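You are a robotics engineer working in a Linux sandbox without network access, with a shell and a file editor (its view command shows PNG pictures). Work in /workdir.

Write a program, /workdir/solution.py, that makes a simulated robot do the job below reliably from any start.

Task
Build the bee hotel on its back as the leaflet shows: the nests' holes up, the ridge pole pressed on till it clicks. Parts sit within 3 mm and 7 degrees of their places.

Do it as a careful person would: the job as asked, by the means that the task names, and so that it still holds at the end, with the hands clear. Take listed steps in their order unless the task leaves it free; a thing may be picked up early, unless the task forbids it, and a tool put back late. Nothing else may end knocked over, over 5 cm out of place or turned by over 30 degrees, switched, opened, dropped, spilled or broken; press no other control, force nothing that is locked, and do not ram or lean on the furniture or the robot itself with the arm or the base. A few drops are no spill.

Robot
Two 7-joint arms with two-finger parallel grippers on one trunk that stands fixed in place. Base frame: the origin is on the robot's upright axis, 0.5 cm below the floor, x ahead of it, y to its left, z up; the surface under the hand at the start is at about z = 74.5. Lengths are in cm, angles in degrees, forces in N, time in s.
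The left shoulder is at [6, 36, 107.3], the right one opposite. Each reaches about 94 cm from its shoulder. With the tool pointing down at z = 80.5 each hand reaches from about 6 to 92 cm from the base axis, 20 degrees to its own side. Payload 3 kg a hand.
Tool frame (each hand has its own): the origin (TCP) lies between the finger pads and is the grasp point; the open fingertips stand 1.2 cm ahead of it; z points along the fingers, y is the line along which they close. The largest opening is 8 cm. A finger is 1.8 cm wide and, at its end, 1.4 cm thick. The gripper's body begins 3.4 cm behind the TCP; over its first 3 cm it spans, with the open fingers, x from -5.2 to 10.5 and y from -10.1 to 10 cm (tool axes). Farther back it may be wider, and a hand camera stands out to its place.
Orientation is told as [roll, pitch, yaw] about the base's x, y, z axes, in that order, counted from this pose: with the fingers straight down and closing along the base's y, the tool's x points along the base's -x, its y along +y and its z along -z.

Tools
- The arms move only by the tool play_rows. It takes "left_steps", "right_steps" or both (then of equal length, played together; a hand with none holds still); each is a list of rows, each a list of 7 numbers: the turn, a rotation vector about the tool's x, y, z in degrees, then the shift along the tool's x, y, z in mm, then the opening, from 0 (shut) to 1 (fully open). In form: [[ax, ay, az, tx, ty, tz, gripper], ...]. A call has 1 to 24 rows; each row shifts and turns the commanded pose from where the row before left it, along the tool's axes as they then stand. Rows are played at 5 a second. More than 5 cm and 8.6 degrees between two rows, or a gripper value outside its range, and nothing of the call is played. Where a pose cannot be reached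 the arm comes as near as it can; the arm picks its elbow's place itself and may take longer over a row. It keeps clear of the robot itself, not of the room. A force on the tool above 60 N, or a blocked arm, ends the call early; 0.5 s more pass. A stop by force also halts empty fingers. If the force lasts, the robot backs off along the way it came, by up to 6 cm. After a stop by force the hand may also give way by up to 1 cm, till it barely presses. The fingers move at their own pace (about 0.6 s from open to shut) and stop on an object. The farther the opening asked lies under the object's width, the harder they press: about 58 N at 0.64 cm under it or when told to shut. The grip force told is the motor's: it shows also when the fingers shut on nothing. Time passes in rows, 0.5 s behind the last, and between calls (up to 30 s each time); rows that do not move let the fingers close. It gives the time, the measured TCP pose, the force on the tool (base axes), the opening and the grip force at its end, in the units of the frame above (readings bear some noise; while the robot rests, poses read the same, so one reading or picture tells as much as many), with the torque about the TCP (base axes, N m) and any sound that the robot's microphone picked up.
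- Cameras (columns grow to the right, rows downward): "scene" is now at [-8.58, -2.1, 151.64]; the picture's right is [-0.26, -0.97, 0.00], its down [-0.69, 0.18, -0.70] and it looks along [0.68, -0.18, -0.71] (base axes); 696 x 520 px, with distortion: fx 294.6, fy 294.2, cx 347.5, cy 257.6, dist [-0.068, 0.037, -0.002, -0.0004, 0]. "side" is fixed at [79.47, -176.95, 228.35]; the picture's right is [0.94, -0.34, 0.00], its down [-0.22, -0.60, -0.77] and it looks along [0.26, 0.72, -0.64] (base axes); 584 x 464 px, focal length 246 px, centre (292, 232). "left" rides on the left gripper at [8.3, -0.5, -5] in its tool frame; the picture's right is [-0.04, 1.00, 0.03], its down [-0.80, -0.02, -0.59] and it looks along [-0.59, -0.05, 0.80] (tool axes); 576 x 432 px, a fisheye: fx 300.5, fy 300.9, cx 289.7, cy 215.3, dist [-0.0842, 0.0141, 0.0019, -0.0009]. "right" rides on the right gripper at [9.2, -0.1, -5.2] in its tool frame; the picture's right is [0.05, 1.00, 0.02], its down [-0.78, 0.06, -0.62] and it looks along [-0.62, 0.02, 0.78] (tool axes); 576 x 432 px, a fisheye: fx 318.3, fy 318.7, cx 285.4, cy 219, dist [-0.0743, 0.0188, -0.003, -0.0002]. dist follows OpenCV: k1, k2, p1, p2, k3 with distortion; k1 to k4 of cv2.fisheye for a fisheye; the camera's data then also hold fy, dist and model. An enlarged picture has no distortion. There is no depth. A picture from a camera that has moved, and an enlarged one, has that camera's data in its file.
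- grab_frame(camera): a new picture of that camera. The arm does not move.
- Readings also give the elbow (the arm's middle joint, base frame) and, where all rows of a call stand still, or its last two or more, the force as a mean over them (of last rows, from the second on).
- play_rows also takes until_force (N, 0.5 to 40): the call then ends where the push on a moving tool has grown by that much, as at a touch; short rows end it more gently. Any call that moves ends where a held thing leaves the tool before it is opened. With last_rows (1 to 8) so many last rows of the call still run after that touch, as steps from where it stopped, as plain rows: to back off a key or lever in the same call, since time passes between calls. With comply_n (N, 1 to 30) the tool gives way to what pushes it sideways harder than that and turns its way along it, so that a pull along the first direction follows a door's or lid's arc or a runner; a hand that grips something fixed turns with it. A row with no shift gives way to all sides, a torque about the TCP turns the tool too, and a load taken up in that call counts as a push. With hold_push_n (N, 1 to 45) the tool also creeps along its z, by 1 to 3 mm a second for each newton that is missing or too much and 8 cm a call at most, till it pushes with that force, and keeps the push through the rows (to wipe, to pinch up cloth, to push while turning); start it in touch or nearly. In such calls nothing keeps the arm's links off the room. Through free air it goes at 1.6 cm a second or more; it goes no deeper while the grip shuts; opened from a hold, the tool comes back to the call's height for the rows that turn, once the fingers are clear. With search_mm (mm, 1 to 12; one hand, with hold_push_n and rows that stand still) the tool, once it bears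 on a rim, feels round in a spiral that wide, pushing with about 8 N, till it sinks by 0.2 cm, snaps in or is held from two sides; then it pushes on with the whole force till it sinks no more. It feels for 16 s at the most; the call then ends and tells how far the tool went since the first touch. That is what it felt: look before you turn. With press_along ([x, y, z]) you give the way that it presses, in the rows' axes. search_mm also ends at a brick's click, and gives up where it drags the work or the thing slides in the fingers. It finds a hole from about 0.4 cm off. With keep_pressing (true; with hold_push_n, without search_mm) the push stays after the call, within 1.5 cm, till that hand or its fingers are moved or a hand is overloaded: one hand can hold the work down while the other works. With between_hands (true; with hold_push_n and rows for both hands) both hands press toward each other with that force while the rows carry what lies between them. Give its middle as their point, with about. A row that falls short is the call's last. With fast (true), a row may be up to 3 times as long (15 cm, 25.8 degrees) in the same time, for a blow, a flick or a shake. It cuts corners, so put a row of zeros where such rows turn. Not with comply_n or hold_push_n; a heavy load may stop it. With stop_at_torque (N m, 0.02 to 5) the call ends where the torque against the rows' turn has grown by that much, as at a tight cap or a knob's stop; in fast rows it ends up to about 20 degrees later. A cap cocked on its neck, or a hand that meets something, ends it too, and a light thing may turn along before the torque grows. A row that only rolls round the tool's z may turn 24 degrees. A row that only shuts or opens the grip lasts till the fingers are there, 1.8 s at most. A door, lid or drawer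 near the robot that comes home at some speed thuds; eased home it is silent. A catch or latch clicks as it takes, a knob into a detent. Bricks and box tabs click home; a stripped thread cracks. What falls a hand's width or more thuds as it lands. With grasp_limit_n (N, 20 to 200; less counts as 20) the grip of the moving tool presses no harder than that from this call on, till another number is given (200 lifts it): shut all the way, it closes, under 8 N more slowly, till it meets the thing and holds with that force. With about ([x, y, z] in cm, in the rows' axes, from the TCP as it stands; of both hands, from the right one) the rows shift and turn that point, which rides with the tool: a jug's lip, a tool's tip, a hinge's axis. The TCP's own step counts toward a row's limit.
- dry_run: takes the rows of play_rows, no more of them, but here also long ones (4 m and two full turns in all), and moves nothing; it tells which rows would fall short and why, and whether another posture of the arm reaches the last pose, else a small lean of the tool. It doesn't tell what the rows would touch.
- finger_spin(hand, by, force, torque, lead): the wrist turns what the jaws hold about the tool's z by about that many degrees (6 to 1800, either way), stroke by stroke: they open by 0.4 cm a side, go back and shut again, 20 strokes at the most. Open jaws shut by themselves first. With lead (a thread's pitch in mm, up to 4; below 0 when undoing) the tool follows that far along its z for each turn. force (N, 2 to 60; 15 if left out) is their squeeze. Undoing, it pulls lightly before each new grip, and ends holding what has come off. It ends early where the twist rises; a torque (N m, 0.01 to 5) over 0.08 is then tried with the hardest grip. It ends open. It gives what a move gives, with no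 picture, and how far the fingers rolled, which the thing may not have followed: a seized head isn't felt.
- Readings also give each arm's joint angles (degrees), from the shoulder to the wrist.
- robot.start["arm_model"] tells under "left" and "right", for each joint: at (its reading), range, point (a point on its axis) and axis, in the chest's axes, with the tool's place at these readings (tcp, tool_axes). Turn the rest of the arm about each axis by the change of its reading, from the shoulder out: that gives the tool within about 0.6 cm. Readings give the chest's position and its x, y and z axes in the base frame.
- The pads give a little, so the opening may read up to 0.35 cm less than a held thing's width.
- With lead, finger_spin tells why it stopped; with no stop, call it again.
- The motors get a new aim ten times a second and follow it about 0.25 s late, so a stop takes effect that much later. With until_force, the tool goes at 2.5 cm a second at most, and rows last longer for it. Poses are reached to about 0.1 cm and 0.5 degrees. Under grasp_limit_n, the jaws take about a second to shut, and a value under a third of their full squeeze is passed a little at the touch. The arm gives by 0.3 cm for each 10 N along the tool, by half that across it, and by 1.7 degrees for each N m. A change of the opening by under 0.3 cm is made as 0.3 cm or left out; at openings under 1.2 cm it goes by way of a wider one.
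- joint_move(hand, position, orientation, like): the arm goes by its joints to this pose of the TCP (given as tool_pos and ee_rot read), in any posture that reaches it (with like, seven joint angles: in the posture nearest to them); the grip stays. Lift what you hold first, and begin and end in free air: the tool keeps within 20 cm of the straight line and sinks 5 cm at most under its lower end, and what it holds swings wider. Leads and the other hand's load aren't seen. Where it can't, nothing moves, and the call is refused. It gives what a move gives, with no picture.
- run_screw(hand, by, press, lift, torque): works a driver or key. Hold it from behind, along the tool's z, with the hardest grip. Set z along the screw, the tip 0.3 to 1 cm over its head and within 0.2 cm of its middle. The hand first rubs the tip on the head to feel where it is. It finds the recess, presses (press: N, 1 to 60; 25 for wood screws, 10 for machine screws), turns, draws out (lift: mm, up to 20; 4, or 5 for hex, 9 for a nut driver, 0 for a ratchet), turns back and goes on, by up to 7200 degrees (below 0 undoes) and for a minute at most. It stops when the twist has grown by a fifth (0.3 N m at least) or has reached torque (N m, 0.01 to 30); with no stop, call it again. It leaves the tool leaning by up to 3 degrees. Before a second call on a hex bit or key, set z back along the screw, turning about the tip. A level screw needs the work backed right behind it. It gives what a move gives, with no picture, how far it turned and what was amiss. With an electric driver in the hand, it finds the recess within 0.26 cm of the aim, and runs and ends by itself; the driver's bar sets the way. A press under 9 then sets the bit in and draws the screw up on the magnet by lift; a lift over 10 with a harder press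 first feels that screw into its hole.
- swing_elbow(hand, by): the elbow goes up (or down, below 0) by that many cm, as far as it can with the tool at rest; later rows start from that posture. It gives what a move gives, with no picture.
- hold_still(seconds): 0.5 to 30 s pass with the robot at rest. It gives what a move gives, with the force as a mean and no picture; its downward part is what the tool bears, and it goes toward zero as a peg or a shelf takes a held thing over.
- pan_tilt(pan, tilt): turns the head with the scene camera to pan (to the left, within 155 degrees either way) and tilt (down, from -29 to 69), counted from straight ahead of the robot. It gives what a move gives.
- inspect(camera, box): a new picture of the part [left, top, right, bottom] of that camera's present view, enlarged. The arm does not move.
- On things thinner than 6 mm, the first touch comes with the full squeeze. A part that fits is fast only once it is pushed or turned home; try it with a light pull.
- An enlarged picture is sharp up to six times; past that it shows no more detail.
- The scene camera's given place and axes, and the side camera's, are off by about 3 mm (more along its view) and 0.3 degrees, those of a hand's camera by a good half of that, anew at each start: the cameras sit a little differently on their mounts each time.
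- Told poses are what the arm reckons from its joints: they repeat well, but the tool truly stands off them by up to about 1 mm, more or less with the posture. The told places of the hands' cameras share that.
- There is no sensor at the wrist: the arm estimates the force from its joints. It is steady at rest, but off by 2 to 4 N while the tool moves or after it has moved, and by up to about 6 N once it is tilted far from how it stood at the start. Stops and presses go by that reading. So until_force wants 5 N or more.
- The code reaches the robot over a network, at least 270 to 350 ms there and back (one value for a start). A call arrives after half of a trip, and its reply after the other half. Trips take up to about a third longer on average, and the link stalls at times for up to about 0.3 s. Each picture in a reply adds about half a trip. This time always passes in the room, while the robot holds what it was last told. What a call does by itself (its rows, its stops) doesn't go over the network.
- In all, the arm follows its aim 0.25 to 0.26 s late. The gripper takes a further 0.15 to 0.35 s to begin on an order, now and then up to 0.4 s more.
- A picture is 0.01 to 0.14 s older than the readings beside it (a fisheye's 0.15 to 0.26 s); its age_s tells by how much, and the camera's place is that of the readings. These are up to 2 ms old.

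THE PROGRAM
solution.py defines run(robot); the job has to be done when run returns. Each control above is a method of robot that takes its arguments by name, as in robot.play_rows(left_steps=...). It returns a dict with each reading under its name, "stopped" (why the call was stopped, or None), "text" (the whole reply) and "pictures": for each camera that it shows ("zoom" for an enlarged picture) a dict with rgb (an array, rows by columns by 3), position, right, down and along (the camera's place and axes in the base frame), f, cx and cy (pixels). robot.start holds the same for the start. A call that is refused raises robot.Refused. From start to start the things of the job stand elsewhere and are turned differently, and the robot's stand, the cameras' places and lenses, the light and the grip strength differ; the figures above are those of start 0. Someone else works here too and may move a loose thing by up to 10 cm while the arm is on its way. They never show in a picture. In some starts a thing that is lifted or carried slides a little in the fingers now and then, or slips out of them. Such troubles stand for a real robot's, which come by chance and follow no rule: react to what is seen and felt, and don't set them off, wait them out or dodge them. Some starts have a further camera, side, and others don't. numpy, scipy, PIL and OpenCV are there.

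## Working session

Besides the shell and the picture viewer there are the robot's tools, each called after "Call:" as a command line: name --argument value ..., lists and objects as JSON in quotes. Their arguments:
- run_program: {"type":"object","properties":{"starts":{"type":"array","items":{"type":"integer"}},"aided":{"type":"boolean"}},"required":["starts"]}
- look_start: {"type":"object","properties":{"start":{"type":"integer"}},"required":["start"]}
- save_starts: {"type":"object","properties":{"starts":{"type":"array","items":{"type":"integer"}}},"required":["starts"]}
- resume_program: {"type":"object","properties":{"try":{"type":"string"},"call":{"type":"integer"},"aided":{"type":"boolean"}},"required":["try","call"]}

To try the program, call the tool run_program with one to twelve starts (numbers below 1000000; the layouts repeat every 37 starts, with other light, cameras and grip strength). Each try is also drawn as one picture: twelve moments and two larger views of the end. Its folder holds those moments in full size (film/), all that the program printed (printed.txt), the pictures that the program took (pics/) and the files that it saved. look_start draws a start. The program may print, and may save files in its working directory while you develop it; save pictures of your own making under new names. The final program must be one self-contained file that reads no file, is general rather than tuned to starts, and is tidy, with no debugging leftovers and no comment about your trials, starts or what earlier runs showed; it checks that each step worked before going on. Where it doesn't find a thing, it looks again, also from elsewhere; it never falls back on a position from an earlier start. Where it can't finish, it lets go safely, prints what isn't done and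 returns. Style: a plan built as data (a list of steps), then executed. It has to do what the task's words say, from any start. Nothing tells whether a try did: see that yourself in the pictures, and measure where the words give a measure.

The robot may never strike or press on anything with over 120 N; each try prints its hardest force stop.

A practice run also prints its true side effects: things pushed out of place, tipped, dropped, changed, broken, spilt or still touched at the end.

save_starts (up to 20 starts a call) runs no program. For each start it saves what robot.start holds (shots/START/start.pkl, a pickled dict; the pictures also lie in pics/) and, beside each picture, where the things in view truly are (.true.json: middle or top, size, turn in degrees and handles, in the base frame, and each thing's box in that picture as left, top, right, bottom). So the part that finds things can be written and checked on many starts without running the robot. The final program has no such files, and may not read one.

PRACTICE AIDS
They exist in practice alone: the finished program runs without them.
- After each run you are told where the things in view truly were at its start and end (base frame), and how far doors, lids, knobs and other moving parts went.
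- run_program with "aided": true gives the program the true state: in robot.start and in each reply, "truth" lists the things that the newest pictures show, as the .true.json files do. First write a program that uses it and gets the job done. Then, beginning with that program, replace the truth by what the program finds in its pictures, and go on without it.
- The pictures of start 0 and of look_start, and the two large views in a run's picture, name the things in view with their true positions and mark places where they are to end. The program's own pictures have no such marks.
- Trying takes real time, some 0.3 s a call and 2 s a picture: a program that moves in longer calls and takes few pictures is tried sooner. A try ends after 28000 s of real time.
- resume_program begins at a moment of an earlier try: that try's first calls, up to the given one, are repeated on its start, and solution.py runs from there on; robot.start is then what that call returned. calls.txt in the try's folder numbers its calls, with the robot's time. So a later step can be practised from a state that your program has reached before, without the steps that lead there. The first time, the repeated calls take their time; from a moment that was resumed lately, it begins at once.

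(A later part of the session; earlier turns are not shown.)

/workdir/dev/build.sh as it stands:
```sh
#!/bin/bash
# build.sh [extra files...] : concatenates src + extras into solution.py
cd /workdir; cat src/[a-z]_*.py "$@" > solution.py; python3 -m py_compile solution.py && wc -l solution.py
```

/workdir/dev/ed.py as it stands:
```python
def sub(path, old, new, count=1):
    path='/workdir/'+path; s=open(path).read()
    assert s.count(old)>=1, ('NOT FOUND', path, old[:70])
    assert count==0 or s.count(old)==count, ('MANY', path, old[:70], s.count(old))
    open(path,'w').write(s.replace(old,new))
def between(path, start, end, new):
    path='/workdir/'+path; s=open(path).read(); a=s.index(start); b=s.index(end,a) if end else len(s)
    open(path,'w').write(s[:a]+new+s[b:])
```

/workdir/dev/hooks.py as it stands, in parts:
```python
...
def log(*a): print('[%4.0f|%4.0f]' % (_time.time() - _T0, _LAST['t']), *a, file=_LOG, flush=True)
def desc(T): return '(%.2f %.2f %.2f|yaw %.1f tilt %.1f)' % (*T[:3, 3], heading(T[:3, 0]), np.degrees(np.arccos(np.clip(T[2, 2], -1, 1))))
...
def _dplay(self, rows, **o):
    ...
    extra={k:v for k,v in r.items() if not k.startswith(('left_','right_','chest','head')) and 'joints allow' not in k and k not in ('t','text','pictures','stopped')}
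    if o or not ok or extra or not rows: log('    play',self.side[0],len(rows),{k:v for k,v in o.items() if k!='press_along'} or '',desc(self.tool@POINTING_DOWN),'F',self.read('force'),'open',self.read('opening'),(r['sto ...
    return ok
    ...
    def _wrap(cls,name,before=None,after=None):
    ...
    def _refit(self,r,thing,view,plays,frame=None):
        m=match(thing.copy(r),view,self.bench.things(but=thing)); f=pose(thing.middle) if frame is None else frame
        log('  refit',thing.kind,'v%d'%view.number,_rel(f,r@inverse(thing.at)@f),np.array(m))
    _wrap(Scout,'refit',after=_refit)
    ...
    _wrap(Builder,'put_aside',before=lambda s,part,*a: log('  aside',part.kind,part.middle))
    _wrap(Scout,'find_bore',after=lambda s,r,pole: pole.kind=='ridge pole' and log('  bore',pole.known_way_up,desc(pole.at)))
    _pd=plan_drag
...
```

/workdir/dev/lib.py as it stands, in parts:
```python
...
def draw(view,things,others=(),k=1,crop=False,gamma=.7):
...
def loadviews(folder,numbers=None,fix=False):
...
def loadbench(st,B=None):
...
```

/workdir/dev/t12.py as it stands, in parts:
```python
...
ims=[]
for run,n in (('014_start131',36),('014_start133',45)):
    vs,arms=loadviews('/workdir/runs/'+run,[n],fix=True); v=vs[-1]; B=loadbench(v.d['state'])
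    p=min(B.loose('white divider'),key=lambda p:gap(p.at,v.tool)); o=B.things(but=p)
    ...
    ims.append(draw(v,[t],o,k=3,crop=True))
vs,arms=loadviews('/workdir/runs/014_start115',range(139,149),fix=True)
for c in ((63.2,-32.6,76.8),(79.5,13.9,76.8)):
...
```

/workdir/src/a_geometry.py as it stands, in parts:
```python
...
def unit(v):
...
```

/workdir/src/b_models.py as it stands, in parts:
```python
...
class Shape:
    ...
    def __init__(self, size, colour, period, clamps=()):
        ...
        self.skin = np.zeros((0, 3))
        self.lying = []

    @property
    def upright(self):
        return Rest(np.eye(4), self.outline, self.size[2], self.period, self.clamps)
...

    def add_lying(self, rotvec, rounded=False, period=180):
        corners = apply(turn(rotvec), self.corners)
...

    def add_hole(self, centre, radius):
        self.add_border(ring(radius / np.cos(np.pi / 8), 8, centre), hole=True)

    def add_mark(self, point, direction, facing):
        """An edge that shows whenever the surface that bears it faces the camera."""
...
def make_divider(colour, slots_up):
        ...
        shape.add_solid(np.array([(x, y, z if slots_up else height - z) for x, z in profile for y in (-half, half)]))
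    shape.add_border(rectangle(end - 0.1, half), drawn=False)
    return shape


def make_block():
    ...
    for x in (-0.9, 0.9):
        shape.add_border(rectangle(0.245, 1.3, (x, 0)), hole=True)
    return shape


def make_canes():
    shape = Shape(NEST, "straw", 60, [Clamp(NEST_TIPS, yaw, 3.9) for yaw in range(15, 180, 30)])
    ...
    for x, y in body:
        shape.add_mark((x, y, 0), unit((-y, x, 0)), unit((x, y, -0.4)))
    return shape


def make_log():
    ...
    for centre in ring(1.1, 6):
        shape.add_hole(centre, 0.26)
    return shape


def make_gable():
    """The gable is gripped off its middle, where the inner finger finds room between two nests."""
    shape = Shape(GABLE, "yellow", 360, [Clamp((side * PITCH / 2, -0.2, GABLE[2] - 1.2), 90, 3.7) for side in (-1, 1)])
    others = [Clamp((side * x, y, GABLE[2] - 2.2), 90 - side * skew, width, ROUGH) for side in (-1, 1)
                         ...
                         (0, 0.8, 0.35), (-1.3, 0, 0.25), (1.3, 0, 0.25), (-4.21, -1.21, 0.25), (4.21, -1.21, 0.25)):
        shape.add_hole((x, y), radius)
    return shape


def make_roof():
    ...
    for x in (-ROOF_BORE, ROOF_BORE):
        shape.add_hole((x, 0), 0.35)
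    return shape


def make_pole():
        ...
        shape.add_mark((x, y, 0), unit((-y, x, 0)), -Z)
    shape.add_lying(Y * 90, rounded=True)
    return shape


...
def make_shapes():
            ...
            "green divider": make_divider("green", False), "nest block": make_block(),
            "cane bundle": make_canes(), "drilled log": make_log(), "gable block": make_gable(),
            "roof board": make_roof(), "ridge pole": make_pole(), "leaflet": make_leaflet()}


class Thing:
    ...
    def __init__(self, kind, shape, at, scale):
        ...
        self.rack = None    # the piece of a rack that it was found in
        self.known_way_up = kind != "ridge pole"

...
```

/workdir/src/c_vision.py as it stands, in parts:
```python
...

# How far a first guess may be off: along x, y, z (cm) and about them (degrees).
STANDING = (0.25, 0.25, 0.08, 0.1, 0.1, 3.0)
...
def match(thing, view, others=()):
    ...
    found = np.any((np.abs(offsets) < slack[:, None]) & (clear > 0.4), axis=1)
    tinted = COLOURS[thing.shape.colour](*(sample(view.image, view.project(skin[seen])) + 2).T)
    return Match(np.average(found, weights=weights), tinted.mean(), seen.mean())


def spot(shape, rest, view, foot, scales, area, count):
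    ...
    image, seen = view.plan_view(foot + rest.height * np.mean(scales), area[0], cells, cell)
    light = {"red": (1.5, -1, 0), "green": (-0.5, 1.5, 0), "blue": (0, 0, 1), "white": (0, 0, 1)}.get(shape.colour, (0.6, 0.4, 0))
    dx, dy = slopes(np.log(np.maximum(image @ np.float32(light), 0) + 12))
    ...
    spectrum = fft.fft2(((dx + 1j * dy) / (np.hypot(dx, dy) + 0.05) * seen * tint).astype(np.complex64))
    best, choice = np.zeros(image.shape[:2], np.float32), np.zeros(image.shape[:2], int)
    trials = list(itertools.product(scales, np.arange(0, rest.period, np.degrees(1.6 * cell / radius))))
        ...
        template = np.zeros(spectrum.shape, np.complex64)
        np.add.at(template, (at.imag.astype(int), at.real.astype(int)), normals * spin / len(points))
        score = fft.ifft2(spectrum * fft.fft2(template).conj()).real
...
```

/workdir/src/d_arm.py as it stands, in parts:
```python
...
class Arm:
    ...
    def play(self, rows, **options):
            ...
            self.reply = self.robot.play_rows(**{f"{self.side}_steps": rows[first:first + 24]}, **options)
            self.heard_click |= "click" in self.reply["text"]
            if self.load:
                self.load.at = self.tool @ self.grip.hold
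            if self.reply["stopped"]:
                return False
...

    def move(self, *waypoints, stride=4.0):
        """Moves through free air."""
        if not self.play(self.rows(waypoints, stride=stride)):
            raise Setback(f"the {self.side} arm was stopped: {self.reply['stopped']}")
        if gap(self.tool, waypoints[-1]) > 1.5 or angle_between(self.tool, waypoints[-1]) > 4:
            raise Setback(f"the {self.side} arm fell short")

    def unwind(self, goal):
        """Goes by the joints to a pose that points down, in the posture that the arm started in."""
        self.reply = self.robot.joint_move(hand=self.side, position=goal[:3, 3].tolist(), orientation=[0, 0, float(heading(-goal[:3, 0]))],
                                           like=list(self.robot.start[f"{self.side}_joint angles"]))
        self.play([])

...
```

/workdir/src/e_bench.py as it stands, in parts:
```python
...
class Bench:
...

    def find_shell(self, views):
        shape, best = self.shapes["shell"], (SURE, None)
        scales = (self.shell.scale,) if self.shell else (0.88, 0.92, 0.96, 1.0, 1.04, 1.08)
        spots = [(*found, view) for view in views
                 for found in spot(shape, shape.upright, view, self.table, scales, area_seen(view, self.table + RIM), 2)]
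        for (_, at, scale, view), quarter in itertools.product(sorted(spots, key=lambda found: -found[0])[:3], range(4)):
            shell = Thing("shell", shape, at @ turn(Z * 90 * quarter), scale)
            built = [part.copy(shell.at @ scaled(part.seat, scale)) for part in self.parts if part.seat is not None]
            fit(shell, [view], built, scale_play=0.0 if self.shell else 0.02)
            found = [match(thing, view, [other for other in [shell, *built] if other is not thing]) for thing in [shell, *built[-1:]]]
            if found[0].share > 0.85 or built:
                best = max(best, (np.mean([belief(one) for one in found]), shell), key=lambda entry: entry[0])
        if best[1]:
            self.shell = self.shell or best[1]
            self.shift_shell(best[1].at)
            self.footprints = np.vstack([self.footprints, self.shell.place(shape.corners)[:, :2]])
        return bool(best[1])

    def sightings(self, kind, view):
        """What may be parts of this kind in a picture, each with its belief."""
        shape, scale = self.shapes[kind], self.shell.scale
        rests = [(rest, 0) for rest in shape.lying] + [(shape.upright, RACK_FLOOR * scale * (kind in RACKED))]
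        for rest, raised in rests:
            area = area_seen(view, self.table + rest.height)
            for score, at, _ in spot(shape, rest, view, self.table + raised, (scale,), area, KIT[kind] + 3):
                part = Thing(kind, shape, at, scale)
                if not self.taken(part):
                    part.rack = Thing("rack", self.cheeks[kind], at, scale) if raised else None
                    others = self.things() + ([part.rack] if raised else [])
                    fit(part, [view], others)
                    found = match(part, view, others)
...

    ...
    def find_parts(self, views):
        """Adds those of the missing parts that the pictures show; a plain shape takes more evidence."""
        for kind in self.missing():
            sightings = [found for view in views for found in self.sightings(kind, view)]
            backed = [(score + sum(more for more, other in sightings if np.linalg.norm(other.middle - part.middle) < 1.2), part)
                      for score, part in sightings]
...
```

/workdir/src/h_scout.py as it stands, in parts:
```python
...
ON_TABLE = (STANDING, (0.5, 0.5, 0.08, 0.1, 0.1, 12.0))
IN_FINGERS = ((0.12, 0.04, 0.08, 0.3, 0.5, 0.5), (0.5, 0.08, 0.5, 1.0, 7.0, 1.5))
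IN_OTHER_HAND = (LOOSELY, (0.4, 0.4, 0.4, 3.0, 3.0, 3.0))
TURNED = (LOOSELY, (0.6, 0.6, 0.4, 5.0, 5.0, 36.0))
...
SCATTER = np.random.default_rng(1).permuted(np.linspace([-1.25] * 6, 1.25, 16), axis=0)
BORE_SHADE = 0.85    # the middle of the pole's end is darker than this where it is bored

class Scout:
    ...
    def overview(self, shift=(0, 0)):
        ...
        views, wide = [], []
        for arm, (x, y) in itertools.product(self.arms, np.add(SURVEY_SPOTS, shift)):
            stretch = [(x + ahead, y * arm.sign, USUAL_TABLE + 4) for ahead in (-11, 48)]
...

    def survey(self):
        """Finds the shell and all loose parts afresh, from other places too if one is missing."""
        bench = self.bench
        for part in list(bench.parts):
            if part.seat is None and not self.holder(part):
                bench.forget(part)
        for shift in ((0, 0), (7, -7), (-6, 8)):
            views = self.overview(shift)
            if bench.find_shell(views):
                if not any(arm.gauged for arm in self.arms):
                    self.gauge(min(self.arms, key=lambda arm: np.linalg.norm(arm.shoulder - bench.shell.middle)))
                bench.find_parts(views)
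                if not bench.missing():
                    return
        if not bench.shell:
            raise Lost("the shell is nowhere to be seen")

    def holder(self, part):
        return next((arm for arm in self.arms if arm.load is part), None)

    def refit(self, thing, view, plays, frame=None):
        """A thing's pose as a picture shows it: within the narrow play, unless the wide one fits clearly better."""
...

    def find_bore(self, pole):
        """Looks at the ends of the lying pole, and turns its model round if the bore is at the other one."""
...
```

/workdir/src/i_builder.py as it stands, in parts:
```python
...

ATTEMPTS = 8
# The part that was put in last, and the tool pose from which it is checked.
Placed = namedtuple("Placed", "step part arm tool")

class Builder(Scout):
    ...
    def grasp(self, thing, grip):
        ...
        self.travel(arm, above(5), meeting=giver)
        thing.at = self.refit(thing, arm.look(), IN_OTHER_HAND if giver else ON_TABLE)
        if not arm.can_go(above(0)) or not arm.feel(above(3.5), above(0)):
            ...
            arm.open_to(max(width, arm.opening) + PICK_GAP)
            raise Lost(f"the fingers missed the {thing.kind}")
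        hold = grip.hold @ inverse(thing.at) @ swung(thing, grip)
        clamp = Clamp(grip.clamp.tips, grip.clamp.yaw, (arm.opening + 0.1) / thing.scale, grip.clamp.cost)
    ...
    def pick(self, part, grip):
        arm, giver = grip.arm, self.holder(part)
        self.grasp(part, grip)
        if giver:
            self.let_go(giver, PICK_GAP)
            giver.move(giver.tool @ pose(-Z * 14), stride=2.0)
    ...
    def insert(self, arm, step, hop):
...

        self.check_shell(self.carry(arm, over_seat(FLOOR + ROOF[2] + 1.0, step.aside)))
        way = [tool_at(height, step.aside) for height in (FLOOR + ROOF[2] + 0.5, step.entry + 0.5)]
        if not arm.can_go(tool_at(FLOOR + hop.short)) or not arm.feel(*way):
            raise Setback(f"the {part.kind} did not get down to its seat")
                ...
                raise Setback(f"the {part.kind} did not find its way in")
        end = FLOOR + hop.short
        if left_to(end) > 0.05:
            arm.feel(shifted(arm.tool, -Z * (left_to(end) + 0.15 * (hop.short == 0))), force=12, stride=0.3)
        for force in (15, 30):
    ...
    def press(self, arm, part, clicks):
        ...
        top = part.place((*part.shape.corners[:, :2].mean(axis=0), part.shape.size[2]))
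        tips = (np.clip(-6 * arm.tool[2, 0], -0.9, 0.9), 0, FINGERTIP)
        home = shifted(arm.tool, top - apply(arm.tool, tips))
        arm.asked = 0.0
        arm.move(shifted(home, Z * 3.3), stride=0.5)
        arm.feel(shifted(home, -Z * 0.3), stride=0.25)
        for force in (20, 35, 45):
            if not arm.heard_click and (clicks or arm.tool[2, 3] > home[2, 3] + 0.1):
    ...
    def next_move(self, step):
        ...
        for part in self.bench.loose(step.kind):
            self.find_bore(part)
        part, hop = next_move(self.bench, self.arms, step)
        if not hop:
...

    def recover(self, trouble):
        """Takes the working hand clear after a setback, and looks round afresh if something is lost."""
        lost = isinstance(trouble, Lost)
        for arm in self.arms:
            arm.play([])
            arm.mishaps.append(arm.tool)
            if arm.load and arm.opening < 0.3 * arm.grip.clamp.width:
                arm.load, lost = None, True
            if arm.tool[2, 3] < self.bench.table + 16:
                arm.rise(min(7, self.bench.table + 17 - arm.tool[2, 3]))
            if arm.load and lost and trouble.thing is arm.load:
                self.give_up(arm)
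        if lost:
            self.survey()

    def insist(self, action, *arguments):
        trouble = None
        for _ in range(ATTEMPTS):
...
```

View /workdir/pics/m.png

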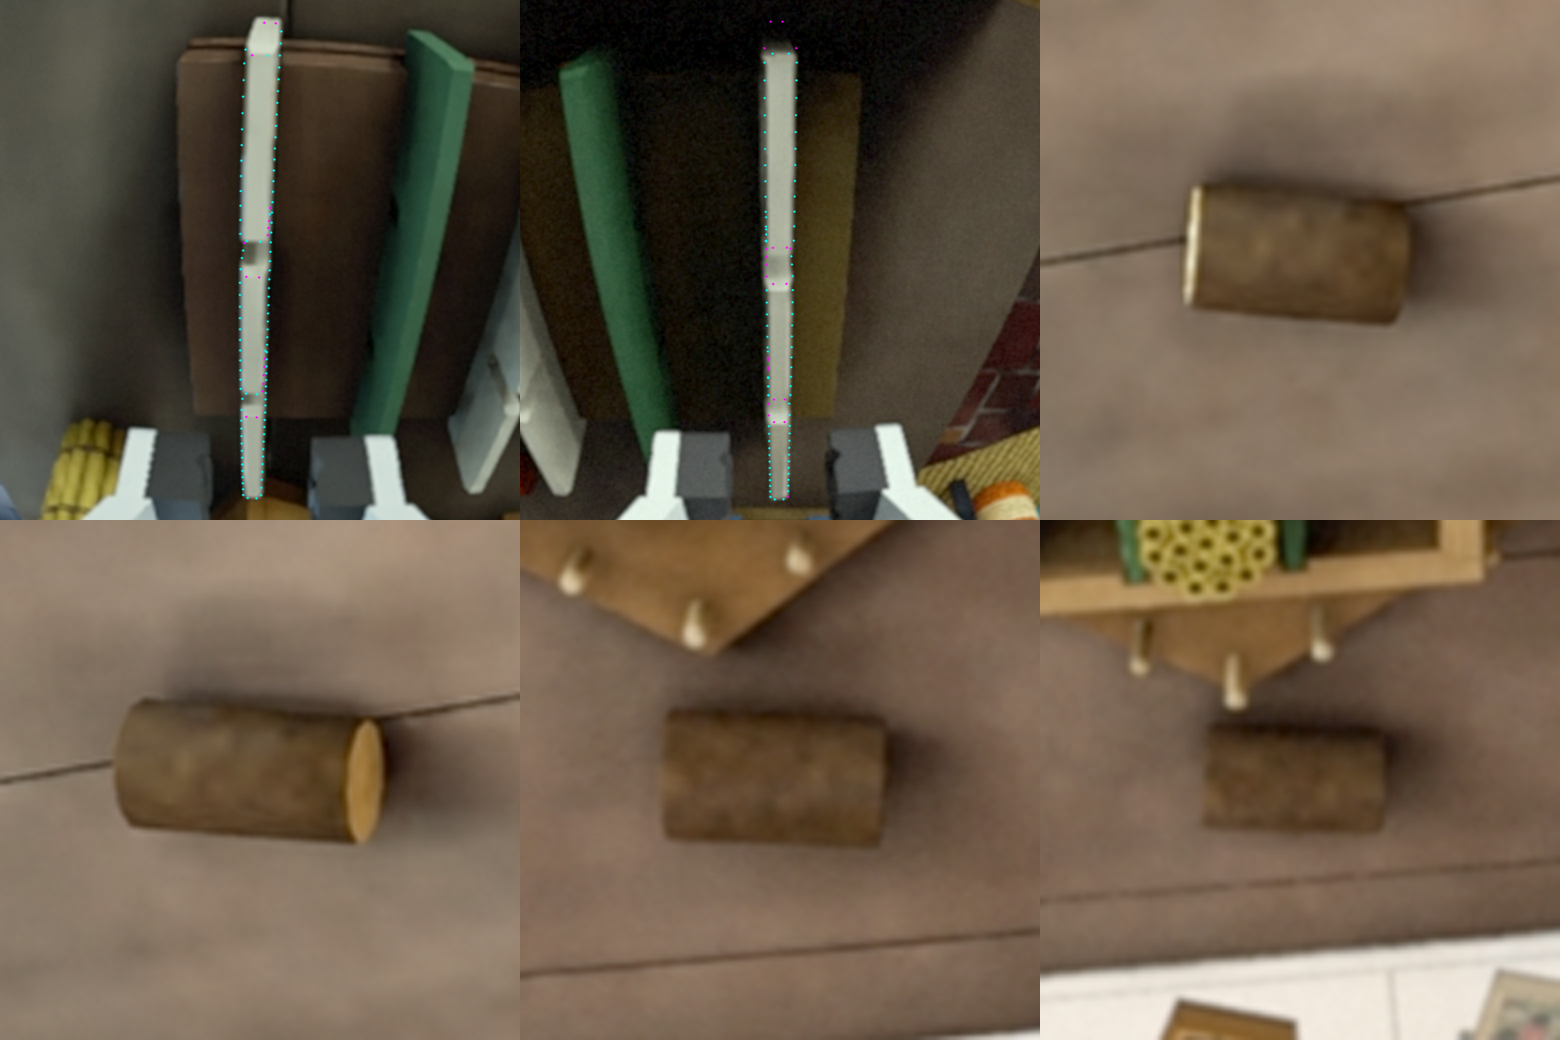

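```bash
cd /workdir/dev; cp -r ../src /tmp/src_014; python3 - <<'E'
from ed import *
f='src/b_models.py'
sub(f,'''        self.lying = []
''','''        self.lying = []
        self.mouths = np.zeros((0, 3))      # of the holes that tell one end from the other
        self.twists = [0]                   # turns about its axis that only those holes tell apart
''')
between(f,'    def add_lying','    def add_hole','''    def add_lying(self, tipped, rounded=False, period=180):
        """A way to lie, turned by tipped so that the length runs along x."""
        corners = apply(tipped, self.corners)
        low, high = corners.min(axis=0), corners.max(axis=0)
        shift = -np.r_[(low + high)[:2] / 2, low[2]]
        flat = (corners + shift)[:, :2].round(2)
        length, width, height = high - low
        tips = max(0.15, height / 2 - 1.1)
        clamps = [Clamp((x * length, 0, tips), 90, width) for x in (0, -0.25, 0.25)]
        ends = [Clamp((x * length, 0, tips), 90, width) for x in (0, -0.33, 0.33)]
        clamps += askew(ends, Z, [angle for angle in (15, 30, 45) if width + angle / 10 < 7])
        self.lying.append(Rest(pose(shift) @ tipped, border(flat[ConvexHull(flat).vertices]),
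                               height / (2 if rounded else 1), period, clamps))

''')
sub(f,'''8, centre), hole=True)
''','''8, centre), hole=True)
        self.mouths = np.vstack([self.mouths, (*centre, self.size[2])])
''')
sub(f,'''    shape.add_border(rectangle(end - 0.1, half), drawn=False)
''','''    shape.add_border(rectangle(end - 0.1, half), drawn=False)
    shape.mouths = box((-PITCH / 2, PITCH / 2), [0], [height - 0.6 if slots_up else 0.6])
    shape.add_lying(turn(X * 90))
''')
sub(f,'''1.3, (x, 0)), hole=True)
''','''1.3, (x, 0)), hole=True)
    shape.mouths, shape.twists = box((-0.9, 0.9), (-0.3, 0.3), [NEST[2]]), [0, 90]
    shape.add_lying(turn(Y * 90))
    shape.add_lying(turn(Y * 90) @ turn(Z * 90))
''')
sub(f,'''unit((x, y, -0.4)))
''','''unit((x, y, -0.4)))
    shape.twists = [0, 30]
    shape.add_lying(turn(Y * 90) @ turn(Z * 15), rounded=True)
''')
sub(f,'''        shape.add_hole(centre, 0.26)
''','''        shape.add_hole(centre, 0.26)
    shape.twists = [0, 15, -15, 30]
    shape.add_lying(turn(Y * 90), rounded=True)
''')
sub(f,'''        shape.add_hole((x, y), radius)
''','''        shape.add_hole((x, y), radius)
    shape.add_lying(turn(X * 90))
''')
sub(f,'''        shape.add_hole((x, 0), 0.35)
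''','''        shape.add_hole((x, 0), 0.35)
    shape.add_lying(turn(X * 90))
''')
sub(f,'''    shape.add_lying(Y * 90, rounded=True)
''','''    shape.mouths = stack((ring(0.12, 6), 0))
    shape.add_lying(turn(Y * 90), rounded=True)
''')
sub(f,'self.known_way_up = kind != "ridge pole"','self.known_way_up = at[2, 2] > 0.7')

f='src/c_vision.py'
sub(f,'''# How far a first guess''','''# The mix of red, green and blue in which a colour stands out as light.
LIGHTS = {"red": (1.5, -1, 0), "green": (-0.5, 1.5, 0), "blue": (0, 0, 1), "white": (0, 0, 1),
          **dict.fromkeys(("yellow", "straw", "wood"), (0.6, 0.4, 0))}

# How far a first guess''')
sub(f,'''    tinted = COLOURS[thing.shape.colour](*(sample(view.image, view.project(skin[seen])) + 2).T)''',
'''    inward = np.clip((thing.middle - skin) @ thing.at[:3, :3], -0.25, 0.25) @ thing.at[:3, :3].T
    tinted = COLOURS[thing.shape.colour](*(sample(view.image, view.project((skin + inward)[seen])) + 2).T)''')
between(f,'    light = {"red"','    best, choice =','''    dx, dy = slopes(np.log(np.maximum(image @ np.float32(LIGHTS[shape.colour]), 0) + 12))
    tint = cv2.dilate(COLOURS[shape.colour](*(image + 2).transpose(2, 0, 1)).astype(np.uint8), np.ones((5, 5)))
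    # Bark may be lighter or darker than the table, and squaring a slope drops its sign.
    power, faint = (2, 0.012) if shape.colour == "wood" and rest.pose[2, 2] < 0.5 else (1, 0.05)
    spectrum = fft.fft2((((dx + 1j * dy) / (np.hypot(dx, dy) + faint)) ** power * seen * tint).astype(np.complex64))
''')
sub(f,'normals * spin / len(points))','(normals * spin) ** power / len(points))')

f='src/d_arm.py'
sub(f,'''            self.heard_click |= "click" in self.reply["text"]
            if self.load:
                self.load.at = self.tool @ self.grip.hold
''','''            self.heard_click |= any(sound in str(self.reply.get("heard")) for sound in ("click", "snap"))
            if self.load:
                self.follow_load()
''')
sub(f,'''    def move(self''','''    def follow_load(self):
        load = self.load
        load.at = self.tool @ self.grip.hold
        if "left the tool" in str(self.reply["stopped"]) or self.opening < 0.3 * self.grip.clamp.width:
            self.load = None
            raise Lost(f"the {load.kind} slipped out of the fingers", load)

    def move(self''')
between(f,'        """Moves through free air."""','    def unwind','''        """Moves through free air."""
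        for way in (waypoints, waypoints[-1:]):
            if not self.play(self.rows(way, stride=stride)):
                raise Setback(f"the {self.side} arm was stopped: {self.reply['stopped']}")
            if gap(self.tool, way[-1]) < 0.6 and angle_between(self.tool, way[-1]) < 3:
                return
            if gap(self.tool, way[-1]) > 5:
                break
        raise Setback(f"the {self.side} arm fell short")

''')

f='src/e_bench.py'
between(f,'    def find_shell','    def sightings','''    def find_shell(self, views):
        """Finds the shell by its square rim; once known, it is taken to have turned as little as may be."""
        shape, known, best = self.shapes["shell"], self.shell, (SURE, None)
        scales = (known.scale,) if known else (0.88, 0.92, 0.96, 1.0, 1.04, 1.08)
        spots = [(*found, view) for view in views
                 for found in spot(shape, shape.upright, view, self.table, scales, area_seen(view, self.table + RIM), 2)]
        for (_, at, scale, view), quarter in itertools.product(sorted(spots, key=lambda found: -found[0])[:4], range(4)):
            shell = Thing("shell", shape, at @ turn(Z * 90 * quarter), scale)
            if not known or angle_between(known.at, shell.at) < 50:
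                built = [part.copy(shell.at @ scaled(part.seat, scale)) for part in self.parts if part.seat is not None]
                fit(shell, [view], built, scale_play=0.0 if known else 0.02)
                if view.frames(view.project(shell.skin)).mean() > 0.85:
                    best = max(best, (belief(match(shell, view, built)), shell), key=lambda entry: entry[0])
        if best[1]:
            self.shell = known or best[1]
            self.shift_shell(best[1].at)
            self.footprints = np.vstack([self.footprints, self.shell.place(shape.corners)[:, :2]])
        return bool(best[1])

    def is_gone(self, part, views):
        """Whether the pictures show that a part is no longer where it was."""
        others, beliefs = self.things(but=part), []
        for view in views:
            if max(beliefs, default=0) < SURE and match(part, view, others).share > 0.4:
                trial = part.copy(part.at)
                fit(trial, [view], others)
                beliefs.append(belief(match(trial, view, others)))
        return max(beliefs, default=1) < SURE

''')

f='src/h_scout.py'
sub(f,'''IN_FINGERS = ((0.12, 0.04, 0.08, 0.3, 0.5, 0.5), (0.5, 0.08, 0.5, 1.0, 7.0, 1.5))
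IN_OTHER_HAND = (LOOSELY, (0.4, 0.4, 0.4, 3.0, 3.0, 3.0))''','''OFF_TABLE = (LOOSELY, (0.4, 0.4, 0.4, 3.0, 3.0, 10.0))
IN_FINGERS = ((0.12, 0.04, 0.08, 0.3, 0.5, 1.0), (0.5, 0.15, 0.5, 1.0, 7.0, 5.0))''')
sub(f,'itertools.product(self.arms, np.add(SURVEY_SPOTS, shift))','itertools.product([arm for arm in self.arms if not arm.load], np.add(SURVEY_SPOTS, shift))')
between(f,'    def survey','    def holder','''    def survey(self):
        """Finds the shell and the loose parts, from other places too if one is missing."""
        bench, seen = self.bench, False
        for shift in ((0, 0), (7, -7), (-6, 8)):
            views = self.overview(shift)
            seen |= bench.find_shell(views)
            if seen:
                if not any(arm.gauged for arm in self.arms):
                    self.gauge(min(self.arms, key=lambda arm: np.linalg.norm(arm.shoulder - bench.shell.middle)))
                for part in list(bench.parts):
                    if part.seat is None and not self.holder(part) and bench.is_gone(part, views):
                        bench.forget(part)
                bench.find_parts(views)
                if not bench.missing():
                    return
        if not seen:
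            raise Lost("the shell is nowhere to be seen")

''')
between(f,'    def find_bore',None,'''    def find_way_up(self, part):
        """Looks at the ends of a lying part, and turns its model so that the holes are where they show."""
        bench, shape, shades = self.bench, part.shape, {}
        mouth = shape.mouths.mean(axis=0)
        face = shape.skin[np.abs(shape.skin[:, 2] - mouth[2]) < 0.7] * (0.8, 0.8, 0) + Z * mouth[2]

        def turned(flip, twist=0):
            level = pose(part.middle, (part.at @ inverse(part.rest.pose))[:3, :3])
            return part.copy(nudge(np.r_[0, 0, 0, Z * flip], level) @ part.at @ turn(Z * twist))

        def lightness(view, points):
            return np.maximum(sample(view.image, view.project(points)) @ LIGHTS[shape.colour], 1)

        for aside, flip, arm in itertools.product((0, 20, -20, 40, -40, 55, -55), (0, 180), self.arms):
            point = turned(flip).place(mouth)
            tool = arm.aimed_at(point, 24, heading(part.middle - point) + aside, 46)
            if (flip not in shades and self.can_look_from(arm, tool)
                    and arm.sight.moved_to(tool).sees(turned(flip).place(shape.mouths), bench.things(but=part)).all()):
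                view = self.look_from(arm, tool, part.skin)
                part.at = self.refit(part, view, self.plays(part))
                shades[flip] = min((np.mean(lightness(view, turned(flip, twist).place(shape.mouths)))
                                    / np.percentile(lightness(view, turned(flip).place(face)), 70), twist) for twist in shape.twists)
                if shades[flip][0] < HOLE_SHADE / 2:
                    break
        flip = min((0, 180), key=lambda flip: shades.get(flip, (HOLE_SHADE, 0)))
        part.at, part.known_way_up = turned(flip, shades.get(flip, (0, 0))[1]).at, bool(shades)


''')
sub(f,"BORE_SHADE = 0.85    # the middle of the pole's end is darker than this where it is bored","HOLE_SHADE = 0.7    # a hole is darker than this, against the face round it")
sub(f,'''    def refit(''','''    def plays(self, thing):
        level = thing.at @ inverse(scaled(thing.rest.pose, thing.scale))
        return ON_TABLE if level[2, 2] > 0.999 and level[2, 3] < self.bench.table + 0.4 else OFF_TABLE

    def refit(''')

f='src/i_builder.py'
sub(f,'IN_OTHER_HAND if giver else ON_TABLE','self.plays(thing)')
sub(f,'''            self.find_bore(part)
''','''            if not part.known_way_up:
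                self.find_way_up(part)
''')
sub(f,'''        self.check_shell(self.carry(arm, over_seat(FLOOR + ROOF[2] + 1.0, step.aside)))
        way = [tool_at(height, step.aside) for height in (FLOOR + ROOF[2] + 0.5, step.entry + 0.5)]
''','''        top = FLOOR + ROOF[2] + 1.0
        self.check_shell(self.carry(arm, over_seat(top, 4 * bool(step.aside))))
        way = [tool_at(height, step.aside) for height in (top - 0.3, step.entry + 0.5)]
''')
sub(f,'''        bench = self.bench
        bench.shift_shell(flat_pose(*bench.shell.at[:2, 3], bench.table, heading(bench.shell.at[:3, 0])))
        bench.shift_shell(self.refit(bench.shell, view, SHELL_PLAYS))
''','''        """Sees where the shell is now, if enough of it shows."""
        bench, shell = self.bench, self.bench.shell
        if len(view.edges(shell, bench.things(but=shell))[0]) > 110:
            level = shell.copy(flat_pose(*shell.at[:2, 3], bench.table, heading(shell.at[:3, 0])))
            bench.shift_shell(level.at)
            bench.shift_shell(self.refit(shell, view, SHELL_PLAYS))
''')
sub(f,'''            level = shell.copy(flat_pose(*shell.at[:2, 3], bench.table, heading(shell.at[:3, 0])))
            bench.shift_shell(level.at)
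''','''            bench.shift_shell(flat_pose(*shell.at[:2, 3], bench.table, heading(shell.at[:3, 0])))
''')
sub(f,'''        end = FLOOR + hop.short
''','''        end = FLOOR + max(hop.short, CLICK_TRAVEL * step.clicks)
''')
sub(f,'0.15 * (hop.short == 0)','0.15 * (end == FLOOR)')
sub(f,'ATTEMPTS = 8\n','ATTEMPTS = 8\nCLICK_TRAVEL = 0.9    # the last stretch of the pole\'s way, which takes a firm push\n')
between(f,'        tips = (np.clip(-6','        arm.asked = 0.0','''        tools = [turn(-less * lean_of(arm.tool)) @ arm.tool for less in (0, 0.4, 0.7, 1)]
        tools = [shifted(tool, top - apply(tool, (np.clip(-6 * tool[2, 0], -0.9, 0.9), 0, FINGERTIP))) for tool in tools]
        planner = Planner(self.bench, self.arms, part)
        home = [tool for tool in tools if tool is tools[0] or planner.strain(arm, tool, 0.0) < 2.5][-1]
''')
sub(f,'''        arm.feel(shifted(home, -Z * 0.3), stride=0.25)
''','''        arm.settle(shifted(home, Z * 3.0))
        arm.feel(shifted(home, -Z * 0.3), stride=0.25)
''')
between(f,'    def recover','    def insist','''    def recover(self, trouble):
        """Takes the working hand clear after a setback, and looks round afresh if something is lost."""
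        bench, thing = self.bench, trouble.thing
        for arm in self.arms:
            arm.play([])
            if not thing:
                arm.mishaps.append(arm.tool)
            if arm.tool[2, 3] < bench.table + 16:
                arm.rise(min(7, bench.table + 17 - arm.tool[2, 3]))
            if thing and thing is arm.load:
                self.give_up(arm)
        if thing in bench.parts and thing.seat is None:
            bench.forget(thing)
        if isinstance(trouble, Lost):
            self.survey()

''')
sub(f,'''        arm, giver = grip.arm, self.holder(part)
        self.grasp(part, grip)
''','''        arm, giver = grip.arm, self.holder(part)
        self.grasp(part, grip)
        part.rack = None
''')
sub(f,'raise Lost(f"the fingers missed the {thing.kind}")','raise Lost(f"the fingers missed the {thing.kind}", thing)')
sub('src/b_models.py','[Clamp((side * PITCH / 2, -0.2, GABLE[2] - 1.2), 90, 3.7) for side in (-1, 1)]','[Clamp((side * 2.55, -0.3, GABLE[2] - 1.2), 90 - 5 * side, 3.5) for side in (-1, 1)]')
sub('dev/hooks.py',"_wrap(Scout,'find_bore',after=lambda s,r,pole: pole.kind=='ridge pole' and log(","_wrap(Scout,'find_way_up',after=lambda s,r,pole: log(")
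sub('dev/hooks.py',"np.array(m))","np.array(m),len(view.edges(thing,self.bench.things(but=thing))[0]))")
sub('dev/hooks.py',"(r['stopped'] or '').split(': ',1)[-1],extra or '')","(r['stopped'] or '').split(': ',1)[-1].split(';')[0].replace('the force on the tool changed by as much as was asked','TOUCH'),{k:v for k,v in extra.items() if 'stopped' not in k} or '')")
E
cat > t13.py <<'E'
from lib import *
for run,ns in (('014_start133',(110,111)),('014_start131',range(126,146))):
  for n in ns:
    vs,arms=loadviews('/workdir/runs/'+run,[n],fix=True); v=vs[-1]; B=loadbench(v.d['state'])
    print(n,len(v.edges(B.shell,B.things(but=B.shell))[0]),end=' | ')
print()
vs,arms=loadviews('/workdir/runs/014_start115',range(139,149),fix=True); B=loadbench(loadviews('/workdir/runs/014_start115',[138])[0][-1].d['state'])
t0=time.time(); print(B.find_shell(vs),desc(B.shell.at),[B.is_gone(p,vs) for p in B.parts if p.seat is None],time.time()-t0)
for v in vs:
    for s,p in B.sightings('drilled log',v): print(v.number,'%.2f'%s,p.middle,p.stands)
B.find_parts(vs); print([(p.middle,desc(p.at)) for p in B.loose('drilled log')])
E
python3 t13.py
```

```text
110 113 | 111 96 | 126 41 | 127 170 | 128 184 | 129 133 | 130 198 | 131 4 | 132 252 | 133 197 | 134 216 | 135 74 | 136 191 | 137 135 | 138 143 | 139 0 | 140 14 | 141 0 | 142 173 | 143 221 | 144 148 | Traceback (most recent call last):
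  File "/workdir/dev/t13.py", line 4, in <module>
    vs,arms=loadviews('/workdir/runs/'+run,[n],fix=True); v=vs[-1]; B=loadbench(v.d['state'])
                                                            ~~^^^^
IndexError: list index out of range
```

```bash
cd /workdir/dev; sed -i '2,6d' t13.py; python3 t13.py
```

```text
True (61.20 10.37 74.89 | yaw -84.2 tilt 0.0) [np.False_, np.False_, np.False_, np.False_] 1.4763221740722656
139 0.30 [35.55 52.5  76.71] False
139 0.28 [35.7  36.08 76.72] False
140 0.27 [86.34 26.05 76.75] False
141 0.38 [79.5  13.51 76.64] False
141 0.30 [40.14 21.4  76.71] False
142 0.59 [79.47 13.79 76.7 ] False
143 0.57 [79.52 13.7  76.67] False
144 0.31 [ 63.39 -31.58  76.69] False
144 0.32 [ 47.73 -52.55  76.71] False
144 0.25 [ 35.85 -38.39  76.72] False
144 0.25 [ 35.89 -61.8   76.71] False
144 0.29 [ 37.7  -54.25  76.71] False
145 0.52 [ 63.19 -32.61  76.69] False
145 0.28 [ 76.44 -48.45  76.73] False
145 0.25 [ 62.87 -49.97  76.72] False
145 0.23 [ 68.26 -50.77  76.72] False
145 0.22 [ 74.69 -56.88  76.72] False
146 0.52 [ 63.11 -32.47  76.7 ] False
146 0.27 [ 47.01 -48.15  76.72] False
146 0.32 [ 41.16 -32.89  76.72] False
146 0.21 [ 40.07 -16.65  76.73] False
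147 0.67 [ 62.98 -32.69  76.69] False
147 0.23 [79.62 12.61 76.71] False
147 0.21 [ 64.08 -26.53  76.7 ] False
147 0.38 [62.5   0.11 76.72] False
148 0.56 [ 63.   -32.81  76.67] False
148 0.38 [79.72 14.63 76.66] False
[(array([79.47, 13.79, 76.7 ]), '(79.41 10.63 76.70 | yaw 56.3 tilt 90.0)'), (array([ 62.98, -32.69,  76.69]), '(62.45 -35.80 76.69 | yaw -91.8 tilt 90.0)')]
```

```bash
cd /workdir/dev; python3 - <<'E'
from ed import *
f='src/e_bench.py'
between(f,'    def sightings','            area = area_seen','''    def sightings(self, kind, view, usual):
        """What may be parts of this kind in a picture, resting as they usually do or else otherwise."""
        shape, scale = self.shapes[kind], self.shell.scale
        rests = [(shape.upright, RACK_FLOOR * scale)] * (kind in RACKED) + [(rest, 0) for rest in shape.rests]
        rests = rests[::-1] if kind == "ridge pole" else rests
        for rest, raised in rests[:1] if usual else rests[1:]:
''')
sub(f,'''        for kind in self.missing():
            sightings = [found for view in views for found in self.sightings(kind, view)]
''','''        for usual, kind in itertools.product((True, False), KIT):
            sightings = [found for view in views if kind in self.missing() for found in self.sightings(kind, view, usual)]
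''')
sub('src/i_builder.py','''        hold = grip.hold @ inverse(thing.at) @ swung''','''        arm.asked = max(0.0, arm.opening - SQUEEZE)
        hold = grip.hold @ inverse(thing.at) @ swung''')
sub('src/i_builder.py','ATTEMPTS = 8\n','ATTEMPTS = 8\nSQUEEZE = 0.6         # the jaws press with full force when asked to shut by this much more\n')
E
cat > mkresume.py <<'E'
# mkresume.py RUN VIEW STEP NSTEPS: builds solution.py that goes on from the bench as known at that view; prints the call number
import sys,pickle,base64,glob,subprocess,re
run,n,k,cnt=sys.argv[1],int(sys.argv[2]),int(sys.argv[3]),int(sys.argv[4]); fix={}
for i in range(n,-1,-1):
    d=pickle.load(open(f'/workdir/runs/{run}/v{i:03d}.pkl','rb')); fix.setdefault(d['side'],d['lens_fix'])
    if i==n: st=d['state']
    if len(fix)==2: break
open('/workdir/dev/x_resume.py','w').write(f'''
import base64 as _b
def _prepare(self):
    st,fix=_pk.loads(_b.b64decode({base64.b64encode(pickle.dumps((st,fix)))!r})); B=self.bench
    mk=lambda t: Thing(t[0],B.shapes[t[0]],t[1],t[2]) if t else None
    B.table=st['table']; B.shell=mk(st['shell']); B.leaflet=mk(st['leaflet']); B.parts=[]; B.footprints=st['footprints']
    B.racks=[Thing('rack',B.cheeks['roof board' if t[3]<10 else 'white divider'],t[1],t[2]) for t in st['racks']]
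    for t in st['parts']:
        p=mk(t); p.seat=t[4]; p.rack=B.racks[t[5]] if t[5] is not None else None; B.parts.append(p)
    for a in self.arms: a.lens_fix=fix[a.side]; a.gauged=True; a.asked=a.opening
Builder.prepare=_prepare
PLAN=PLAN[{k}:{k+cnt}]
''')
subprocess.run(['/workdir/dev/build.sh','dev/hooks.py','dev/x_resume.py',*sys.argv[5:]])
looks=[l for l in open(f'/workdir/runs/{run}/calls.txt') if 'grab_frame' in l or 'inspect' in l]
print('call',looks[n].strip())
E
echo >> hooks.py; python3 mkresume.py 014_start115 69 9 2
```

```text
1937 solution.py
call 232 521.1 s grab_frame
```

Call:
resume_program --try "014_start115" --call 232

```text
start 115: the program ran to its end; ended at 914 s after 167 calls; force stops 0; side effects: none; picture: runs/015_start115/film.png
truly, at the start (base frame, cm): bee hotel shell middle [64.5, 10.7, 77.7], turned -84.0 degrees; slotted divider middle [51.7, 28.6, 77.8], turned 114.0 degrees; slotted divider middle [55.3, 30.2, 77.8], turned 114.0 degrees; slotted divider middle [59.5, 30.6, 77.8], turned 114.0 degrees; slotted divider middle [62.6, 33.4, 77.8], turned 114.0 degrees; drilled log middle [64.3, -25.3, 78.0], turned 108.0 degrees; cane bundle middle [60.8, -5.3, 78.0], turned -173.0 degrees; drilled log middle [55.9, -31.6, 78.0], turned -44.0 degrees; cane bundle middle [82.1, -8.4, 78.0], turned 66.0 degrees; slotted nest block middle [74.8, -23.9, 78.0], turned 113.0 degrees; cane bundle middle [47.8, 0.6, 78.0], turned 52.0 degrees; drilled log middle [72.1, -17.3, 78.0], turned 134.0 degrees; cane bundle middle [51.6, -16.0, 78.0], turned -139.0 degrees; drilled log middle [79.3, 6.9, 78.0], turned -118.0 degrees; gable block middle [74.7, 36.7, 77.0], turned -78.0 degrees; roof board middle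 [45.0, 42.1, 79.3], turned 104.0 degrees
truly, at the end (base frame, cm): bee hotel shell middle [64.7, 10.7, 77.7], turned -84.0 degrees; slotted divider middle [58.9, 10.1, 78.4], turned 96.0 degrees; slotted divider middle [63.6, 10.6, 78.4], turned 96.0 degrees; slotted divider middle [61.0, 12.7, 78.4], turned -174.0 degrees; slotted divider middle [61.6, 8.0, 78.4], turned -174.0 degrees; drilled log middle [59.5, -21.0, 76.8], turned 43.0 degrees; cane bundle middle [60.7, 15.1, 79.4], turned -86.0 degrees; drilled log middle [55.9, -31.6, 78.0], turned -44.0 degrees; cane bundle middle [65.9, 10.9, 79.4], turned 48.0 degrees; slotted nest block middle [61.3, 10.4, 79.4], turned 96.0 degrees; cane bundle middle [56.6, 9.9, 79.4], turned 98.0 degrees; drilled log middle [66.4, 6.1, 79.4], turned -141.0 degrees; cane bundle middle [61.7, 5.7, 79.4], turned -83.0 degrees; drilled log middle [79.2, 13.4, 76.8], turned -179.0 degrees; gable block middle [74.7, 36.7, 77.0], turned -78.0 degrees; roof board middle [45.0, 42.1, 79.3], turned 104.0 degrees
Stopped, as the fingers did not get round the drilled log. Not built in: drilled log.
```

```bash
cd /workdir; grep -v "settled\|play . 0  " runs/015_start115/log.txt | cut -c1-175 | awk 'NR<=16 || NR>28' | head -48
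```

```text
[ 385|   0] STEP [0] drilled log
[ 385|   0]   hop [79.38  6.97 78.05] ('seat', 'left', 'cost 2.2 short 0.70', 'pitch 12', '(-4.80 -4.80 1.40|yaw 30.0 tilt 0.0)')
[ 388| 525]   refit drilled log v2 [-0.12 -0.13 -0.03] [ 0.   0.  -1.9] [0.77 1.   1.  ] 148
[ 390| 530]     play l 12 {'until_force': 8.0} (79.32 6.86 80.45|yaw -167.1 tilt 11.8) F [ 0.7  1.4 -1.3] open 5.22  
[ 393| 533]   hop [79.29  6.91 80.47] ('seat', 'left', 'cost 1.3 short 0.70', 'pitch 12', '(-4.80 -4.80 1.40|yaw 30.0 tilt 0.0)')
[ 395| 533] !! build v2 Lost the drilled log slipped out of the fingers
[ 395| 533] !!! RECOVER Lost the drilled log slipped out of the fingers
[ 437| 582] survey done; missing {}
[ 437| 582] STEP [0] drilled log
[ 446| 596]   refit drilled log v13 [ 0.02 -0.05  0.05] [0.  0.  0.4] [0.69 0.98 1.  ] 150
[ 446| 596]   bore True (79.24 10.10 76.75|yaw -179.8 tilt 90.0)
[ 446| 596]   hop [79.23 13.26 76.75] None
[ 446| 596]   hop [ 72.19 -17.28  78.05] ('seat', 'right', 'cost 0.5 short 0.35', 'pitch -0', '(-4.80 -4.80 1.40|yaw 0.0 tilt 0.0)')
[ 454| 607]   refit drilled log v14 [-0.13 -0.13 -0.09] [ 0.  -0.  -0.7] [0.87 1.   1.  ] 149
[ 456| 612]     play r 12 {'until_force': 8.0} (72.10 -17.44 80.49|yaw 57.1 tilt 0.3) F [ 0.4 -0.6 -0.8] open 5.2  
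[ 459| 616]   hop [ 72.12 -17.46  80.39] ('seat', 'right', 'cost 0.5 short 0.35', 'pitch -0', '(-4.80 -4.80 1.40|yaw 0.0 tilt 0.0)')
[ 482| 636]   hop [79.23 13.26 76.75] None
[ 483| 636]   hop [ 64.34 -25.28  78.05] ('seat', 'right', 'cost 2.1 short 0.35', 'pitch -0', '(4.80 -4.80 1.40|yaw 0.0 tilt 0.0)')
[ 488| 644]   refit drilled log v18 [-0.06 -0.09 -0.1 ] [-0. -0.  1.] [0.85 1.   1.  ] 148
[ 490| 648]     play r 12 {'until_force': 8.0} (64.33 -25.33 80.57|yaw 4.9 tilt 0.2) F [ 1.5 -1.2 -2.5] open 5.27  
[ 493| 652]   hop [ 64.3  -25.36  80.41] ('seat', 'right', 'cost 2.1 short 0.35', 'pitch 0', '(4.80 -4.80 1.40|yaw 0.0 tilt 0.0)')
[ 495| 652] !! build v18 Lost the drilled log slipped out of the fingers
[ 495| 652] !!! RECOVER Lost the drilled log slipped out of the fingers
[ 578| 748] survey done; missing {}
[ 578| 748] STEP [1] drilled log
[ 587| 763]   refit drilled log v39 [ 0.01 -0.09  0.01] [0.  0.  1.3] [0.66 0.98 1.  ] 149
[ 587| 763]   bore True (62.18 -22.89 76.72|yaw -142.1 tilt 90.0)
[ 587| 763]   hop [79.23 13.26 76.75] None
[ 590| 763]   hop [ 60.23 -20.4   76.72] ('table', 'left', 'cost 13.1 short 0.00', 'pitch 4', '(55.58 -14.74 76.72|yaw 120.0 tilt 90.0)')
[ 596| 770]   refit drilled log v40 [-0.06  0.04  0.02] [ 0.2  0.4 -0.1] [0.72 1.   1.  ] 148
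[ 598| 774]     play l 11 {'until_force': 8.0} (60.15 -20.37 78.10|yaw -20.0 tilt 25.7) F [ 1.8  1.1 -2.5] open 6.9 TOUCH 
[ 598| 774] !! build v40 Setback the fingers did not get round the drilled log
[ 598| 774] !!! RECOVER Setback the fingers did not get round the drilled log
[ 601| 780] STEP [1] drilled log
[ 601| 780]   hop [79.23 13.26 76.75] None
[ 604| 780]   hop [ 60.18 -20.37  76.74] ('table', 'right', 'cost 13.1 short 0.00', 'pitch 4', '(56.42 -14.03 76.72|yaw 140.0 tilt 90.0)')
[ 613| 793]   refit drilled log v41 [-0.07 -0.19 -0.07] [-0.  -0.1  4.2] [0.66 1.   1.  ] 148
[ 615| 797]     play r 12 {'until_force': 8.0} (58.73 -19.03 78.10|yaw -16.2 tilt 26.0) F [-1.  -1.   0.5] open 6.9 TOUCH 
[ 615| 797] !! build v41 Setback the fingers did not get round the drilled log
[ 615| 797] !!! RECOVER Setback the fingers did not get round the drilled log
[ 618| 802] STEP [1] drilled log
[ 618| 802]   hop [79.23 13.26 76.75] None
[ 621| 802]   hop [ 60.1  -20.55  76.67] ('table', 'right', 'cost 13.2 short 0.00', 'pitch 4', '(56.42 -14.03 76.72|yaw 140.0 tilt 90.0)')
[ 627| 810]   refit drilled log v42 [ 0.01 -0.01 -0.01] [-0.5 -0.5  0.5] [0.78 1.   1.  ] 61
[ 630| 814]     play r 11 {'until_force': 8.0} (58.70 -19.08 78.12|yaw 100.6 tilt 26.0) F [-1.  -0.9 -0.9] open 6.9 TOUCH 
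[ 630| 814] !! build v42 Setback the fingers did not get round the drilled log
[ 630| 814] !!! RECOVER Setback the fingers did not get round the drilled log
[ 633| 819] STEP [1] drilled log
```

```bash
cd /workdir/dev; python3 - <<'E'
from ed import *
f='src/b_models.py'
sub(f,'''    def add_lying(self, tipped, rounded=False, period=180):
        """A way to lie, turned by tipped so that the length runs along x."""''','''    def set_lying(self, tipped, twists=(0,), rounded=False):
        """How the part lies: turned by tipped, with its length along x, and by any of the twists about its own axis."""''')
between(f,'        self.lying.append(Rest(pose(shift) @ tipped','    def add_hole','''        self.twists = twists
        self.lying = [Rest(pose(shift) @ tipped @ turn(Z * twist), border(flat[ConvexHull(flat).vertices]),
                           height / (2 if rounded else 1), 180, clamps) for twist in twists]

''')
sub(f,'''    shape.mouths, shape.twists = box((-0.9, 0.9), (-0.3, 0.3), [NEST[2]]), [0, 90]
    shape.add_lying(turn(Y * 90))
    shape.add_lying(turn(Y * 90) @ turn(Z * 90))
''','''    shape.mouths = box((-0.9, 0.9), (-0.3, 0.3), [NEST[2]])
    shape.set_lying(turn(Y * 90), (0, 90))
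''')
sub(f,'''    shape.twists = [0, 30]
    shape.add_lying(turn(Y * 90) @ turn(Z * 15), rounded=True)''','''    shape.set_lying(turn(Y * 90) @ turn(Z * 15), (0, 30), rounded=True)''')
sub(f,'''    shape.twists = [0, 15, -15, 30]
    shape.add_lying(turn(Y * 90), rounded=True)''','''    shape.set_lying(turn(Y * 90), (0, 15, -15, 30), rounded=True)''')
sub(f,'shape.add_lying','shape.set_lying',0)
sub(f,'''        self.lying = []
        self.mouths = np.zeros((0, 3))      # of the holes that tell one end from the other
        self.twists = [0]                   # turns about its axis that only those holes tell apart
''','''        self.mouths = np.zeros((0, 3))      # of the holes that tell one end from the other
        self.lying, self.twists = [], (0,)
''')
sub('src/e_bench.py','for rest in shape.rests]','for rest in shape.rests[:2]]')
sub('dev/hooks.py',"    _wrap(Scout,'find_way_up'","    _wrap(Builder,'give_up',before=lambda s,a: log('  give up'))\n    _wrap(Scout,'find_way_up'")
E
cat > t14.py <<'E'
from lib import *
vs,arms=loadviews('/workdir/runs/015_start115',[39],fix=True); v=vs[-1]; B=loadbench(v.d['state']); arms=list(arms.values())
for p in B.loose('drilled log'):
    p.known_way_up=True; P=Planner(B,arms,p); g=P.grips(p.at); h=P.next_hop(PLAN[10]); print(p.middle,p.resting,len(g),h and (h.to,h.cost))
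from plot import plan
mont([plan(B),draw(v,[])],'/workdir/pics/m.png',2,500)
E
python3 t14.py
```

```text
[79.23 13.26 76.75] 4 19 ('table', np.float64(12.403033007617873))
[ 60.22 -20.31  76.71] 1 124 ('hand', np.float64(1.9063830683012872))
[ 55.92 -31.52  78.06] 0 95 ('seat', np.float64(2.1185934548270295))
```

```bash
cd /workdir/dev; python3 mkresume.py 014_start115 69 9 4
```

```text
1935 solution.py
call 232 521.1 s grab_frame
```

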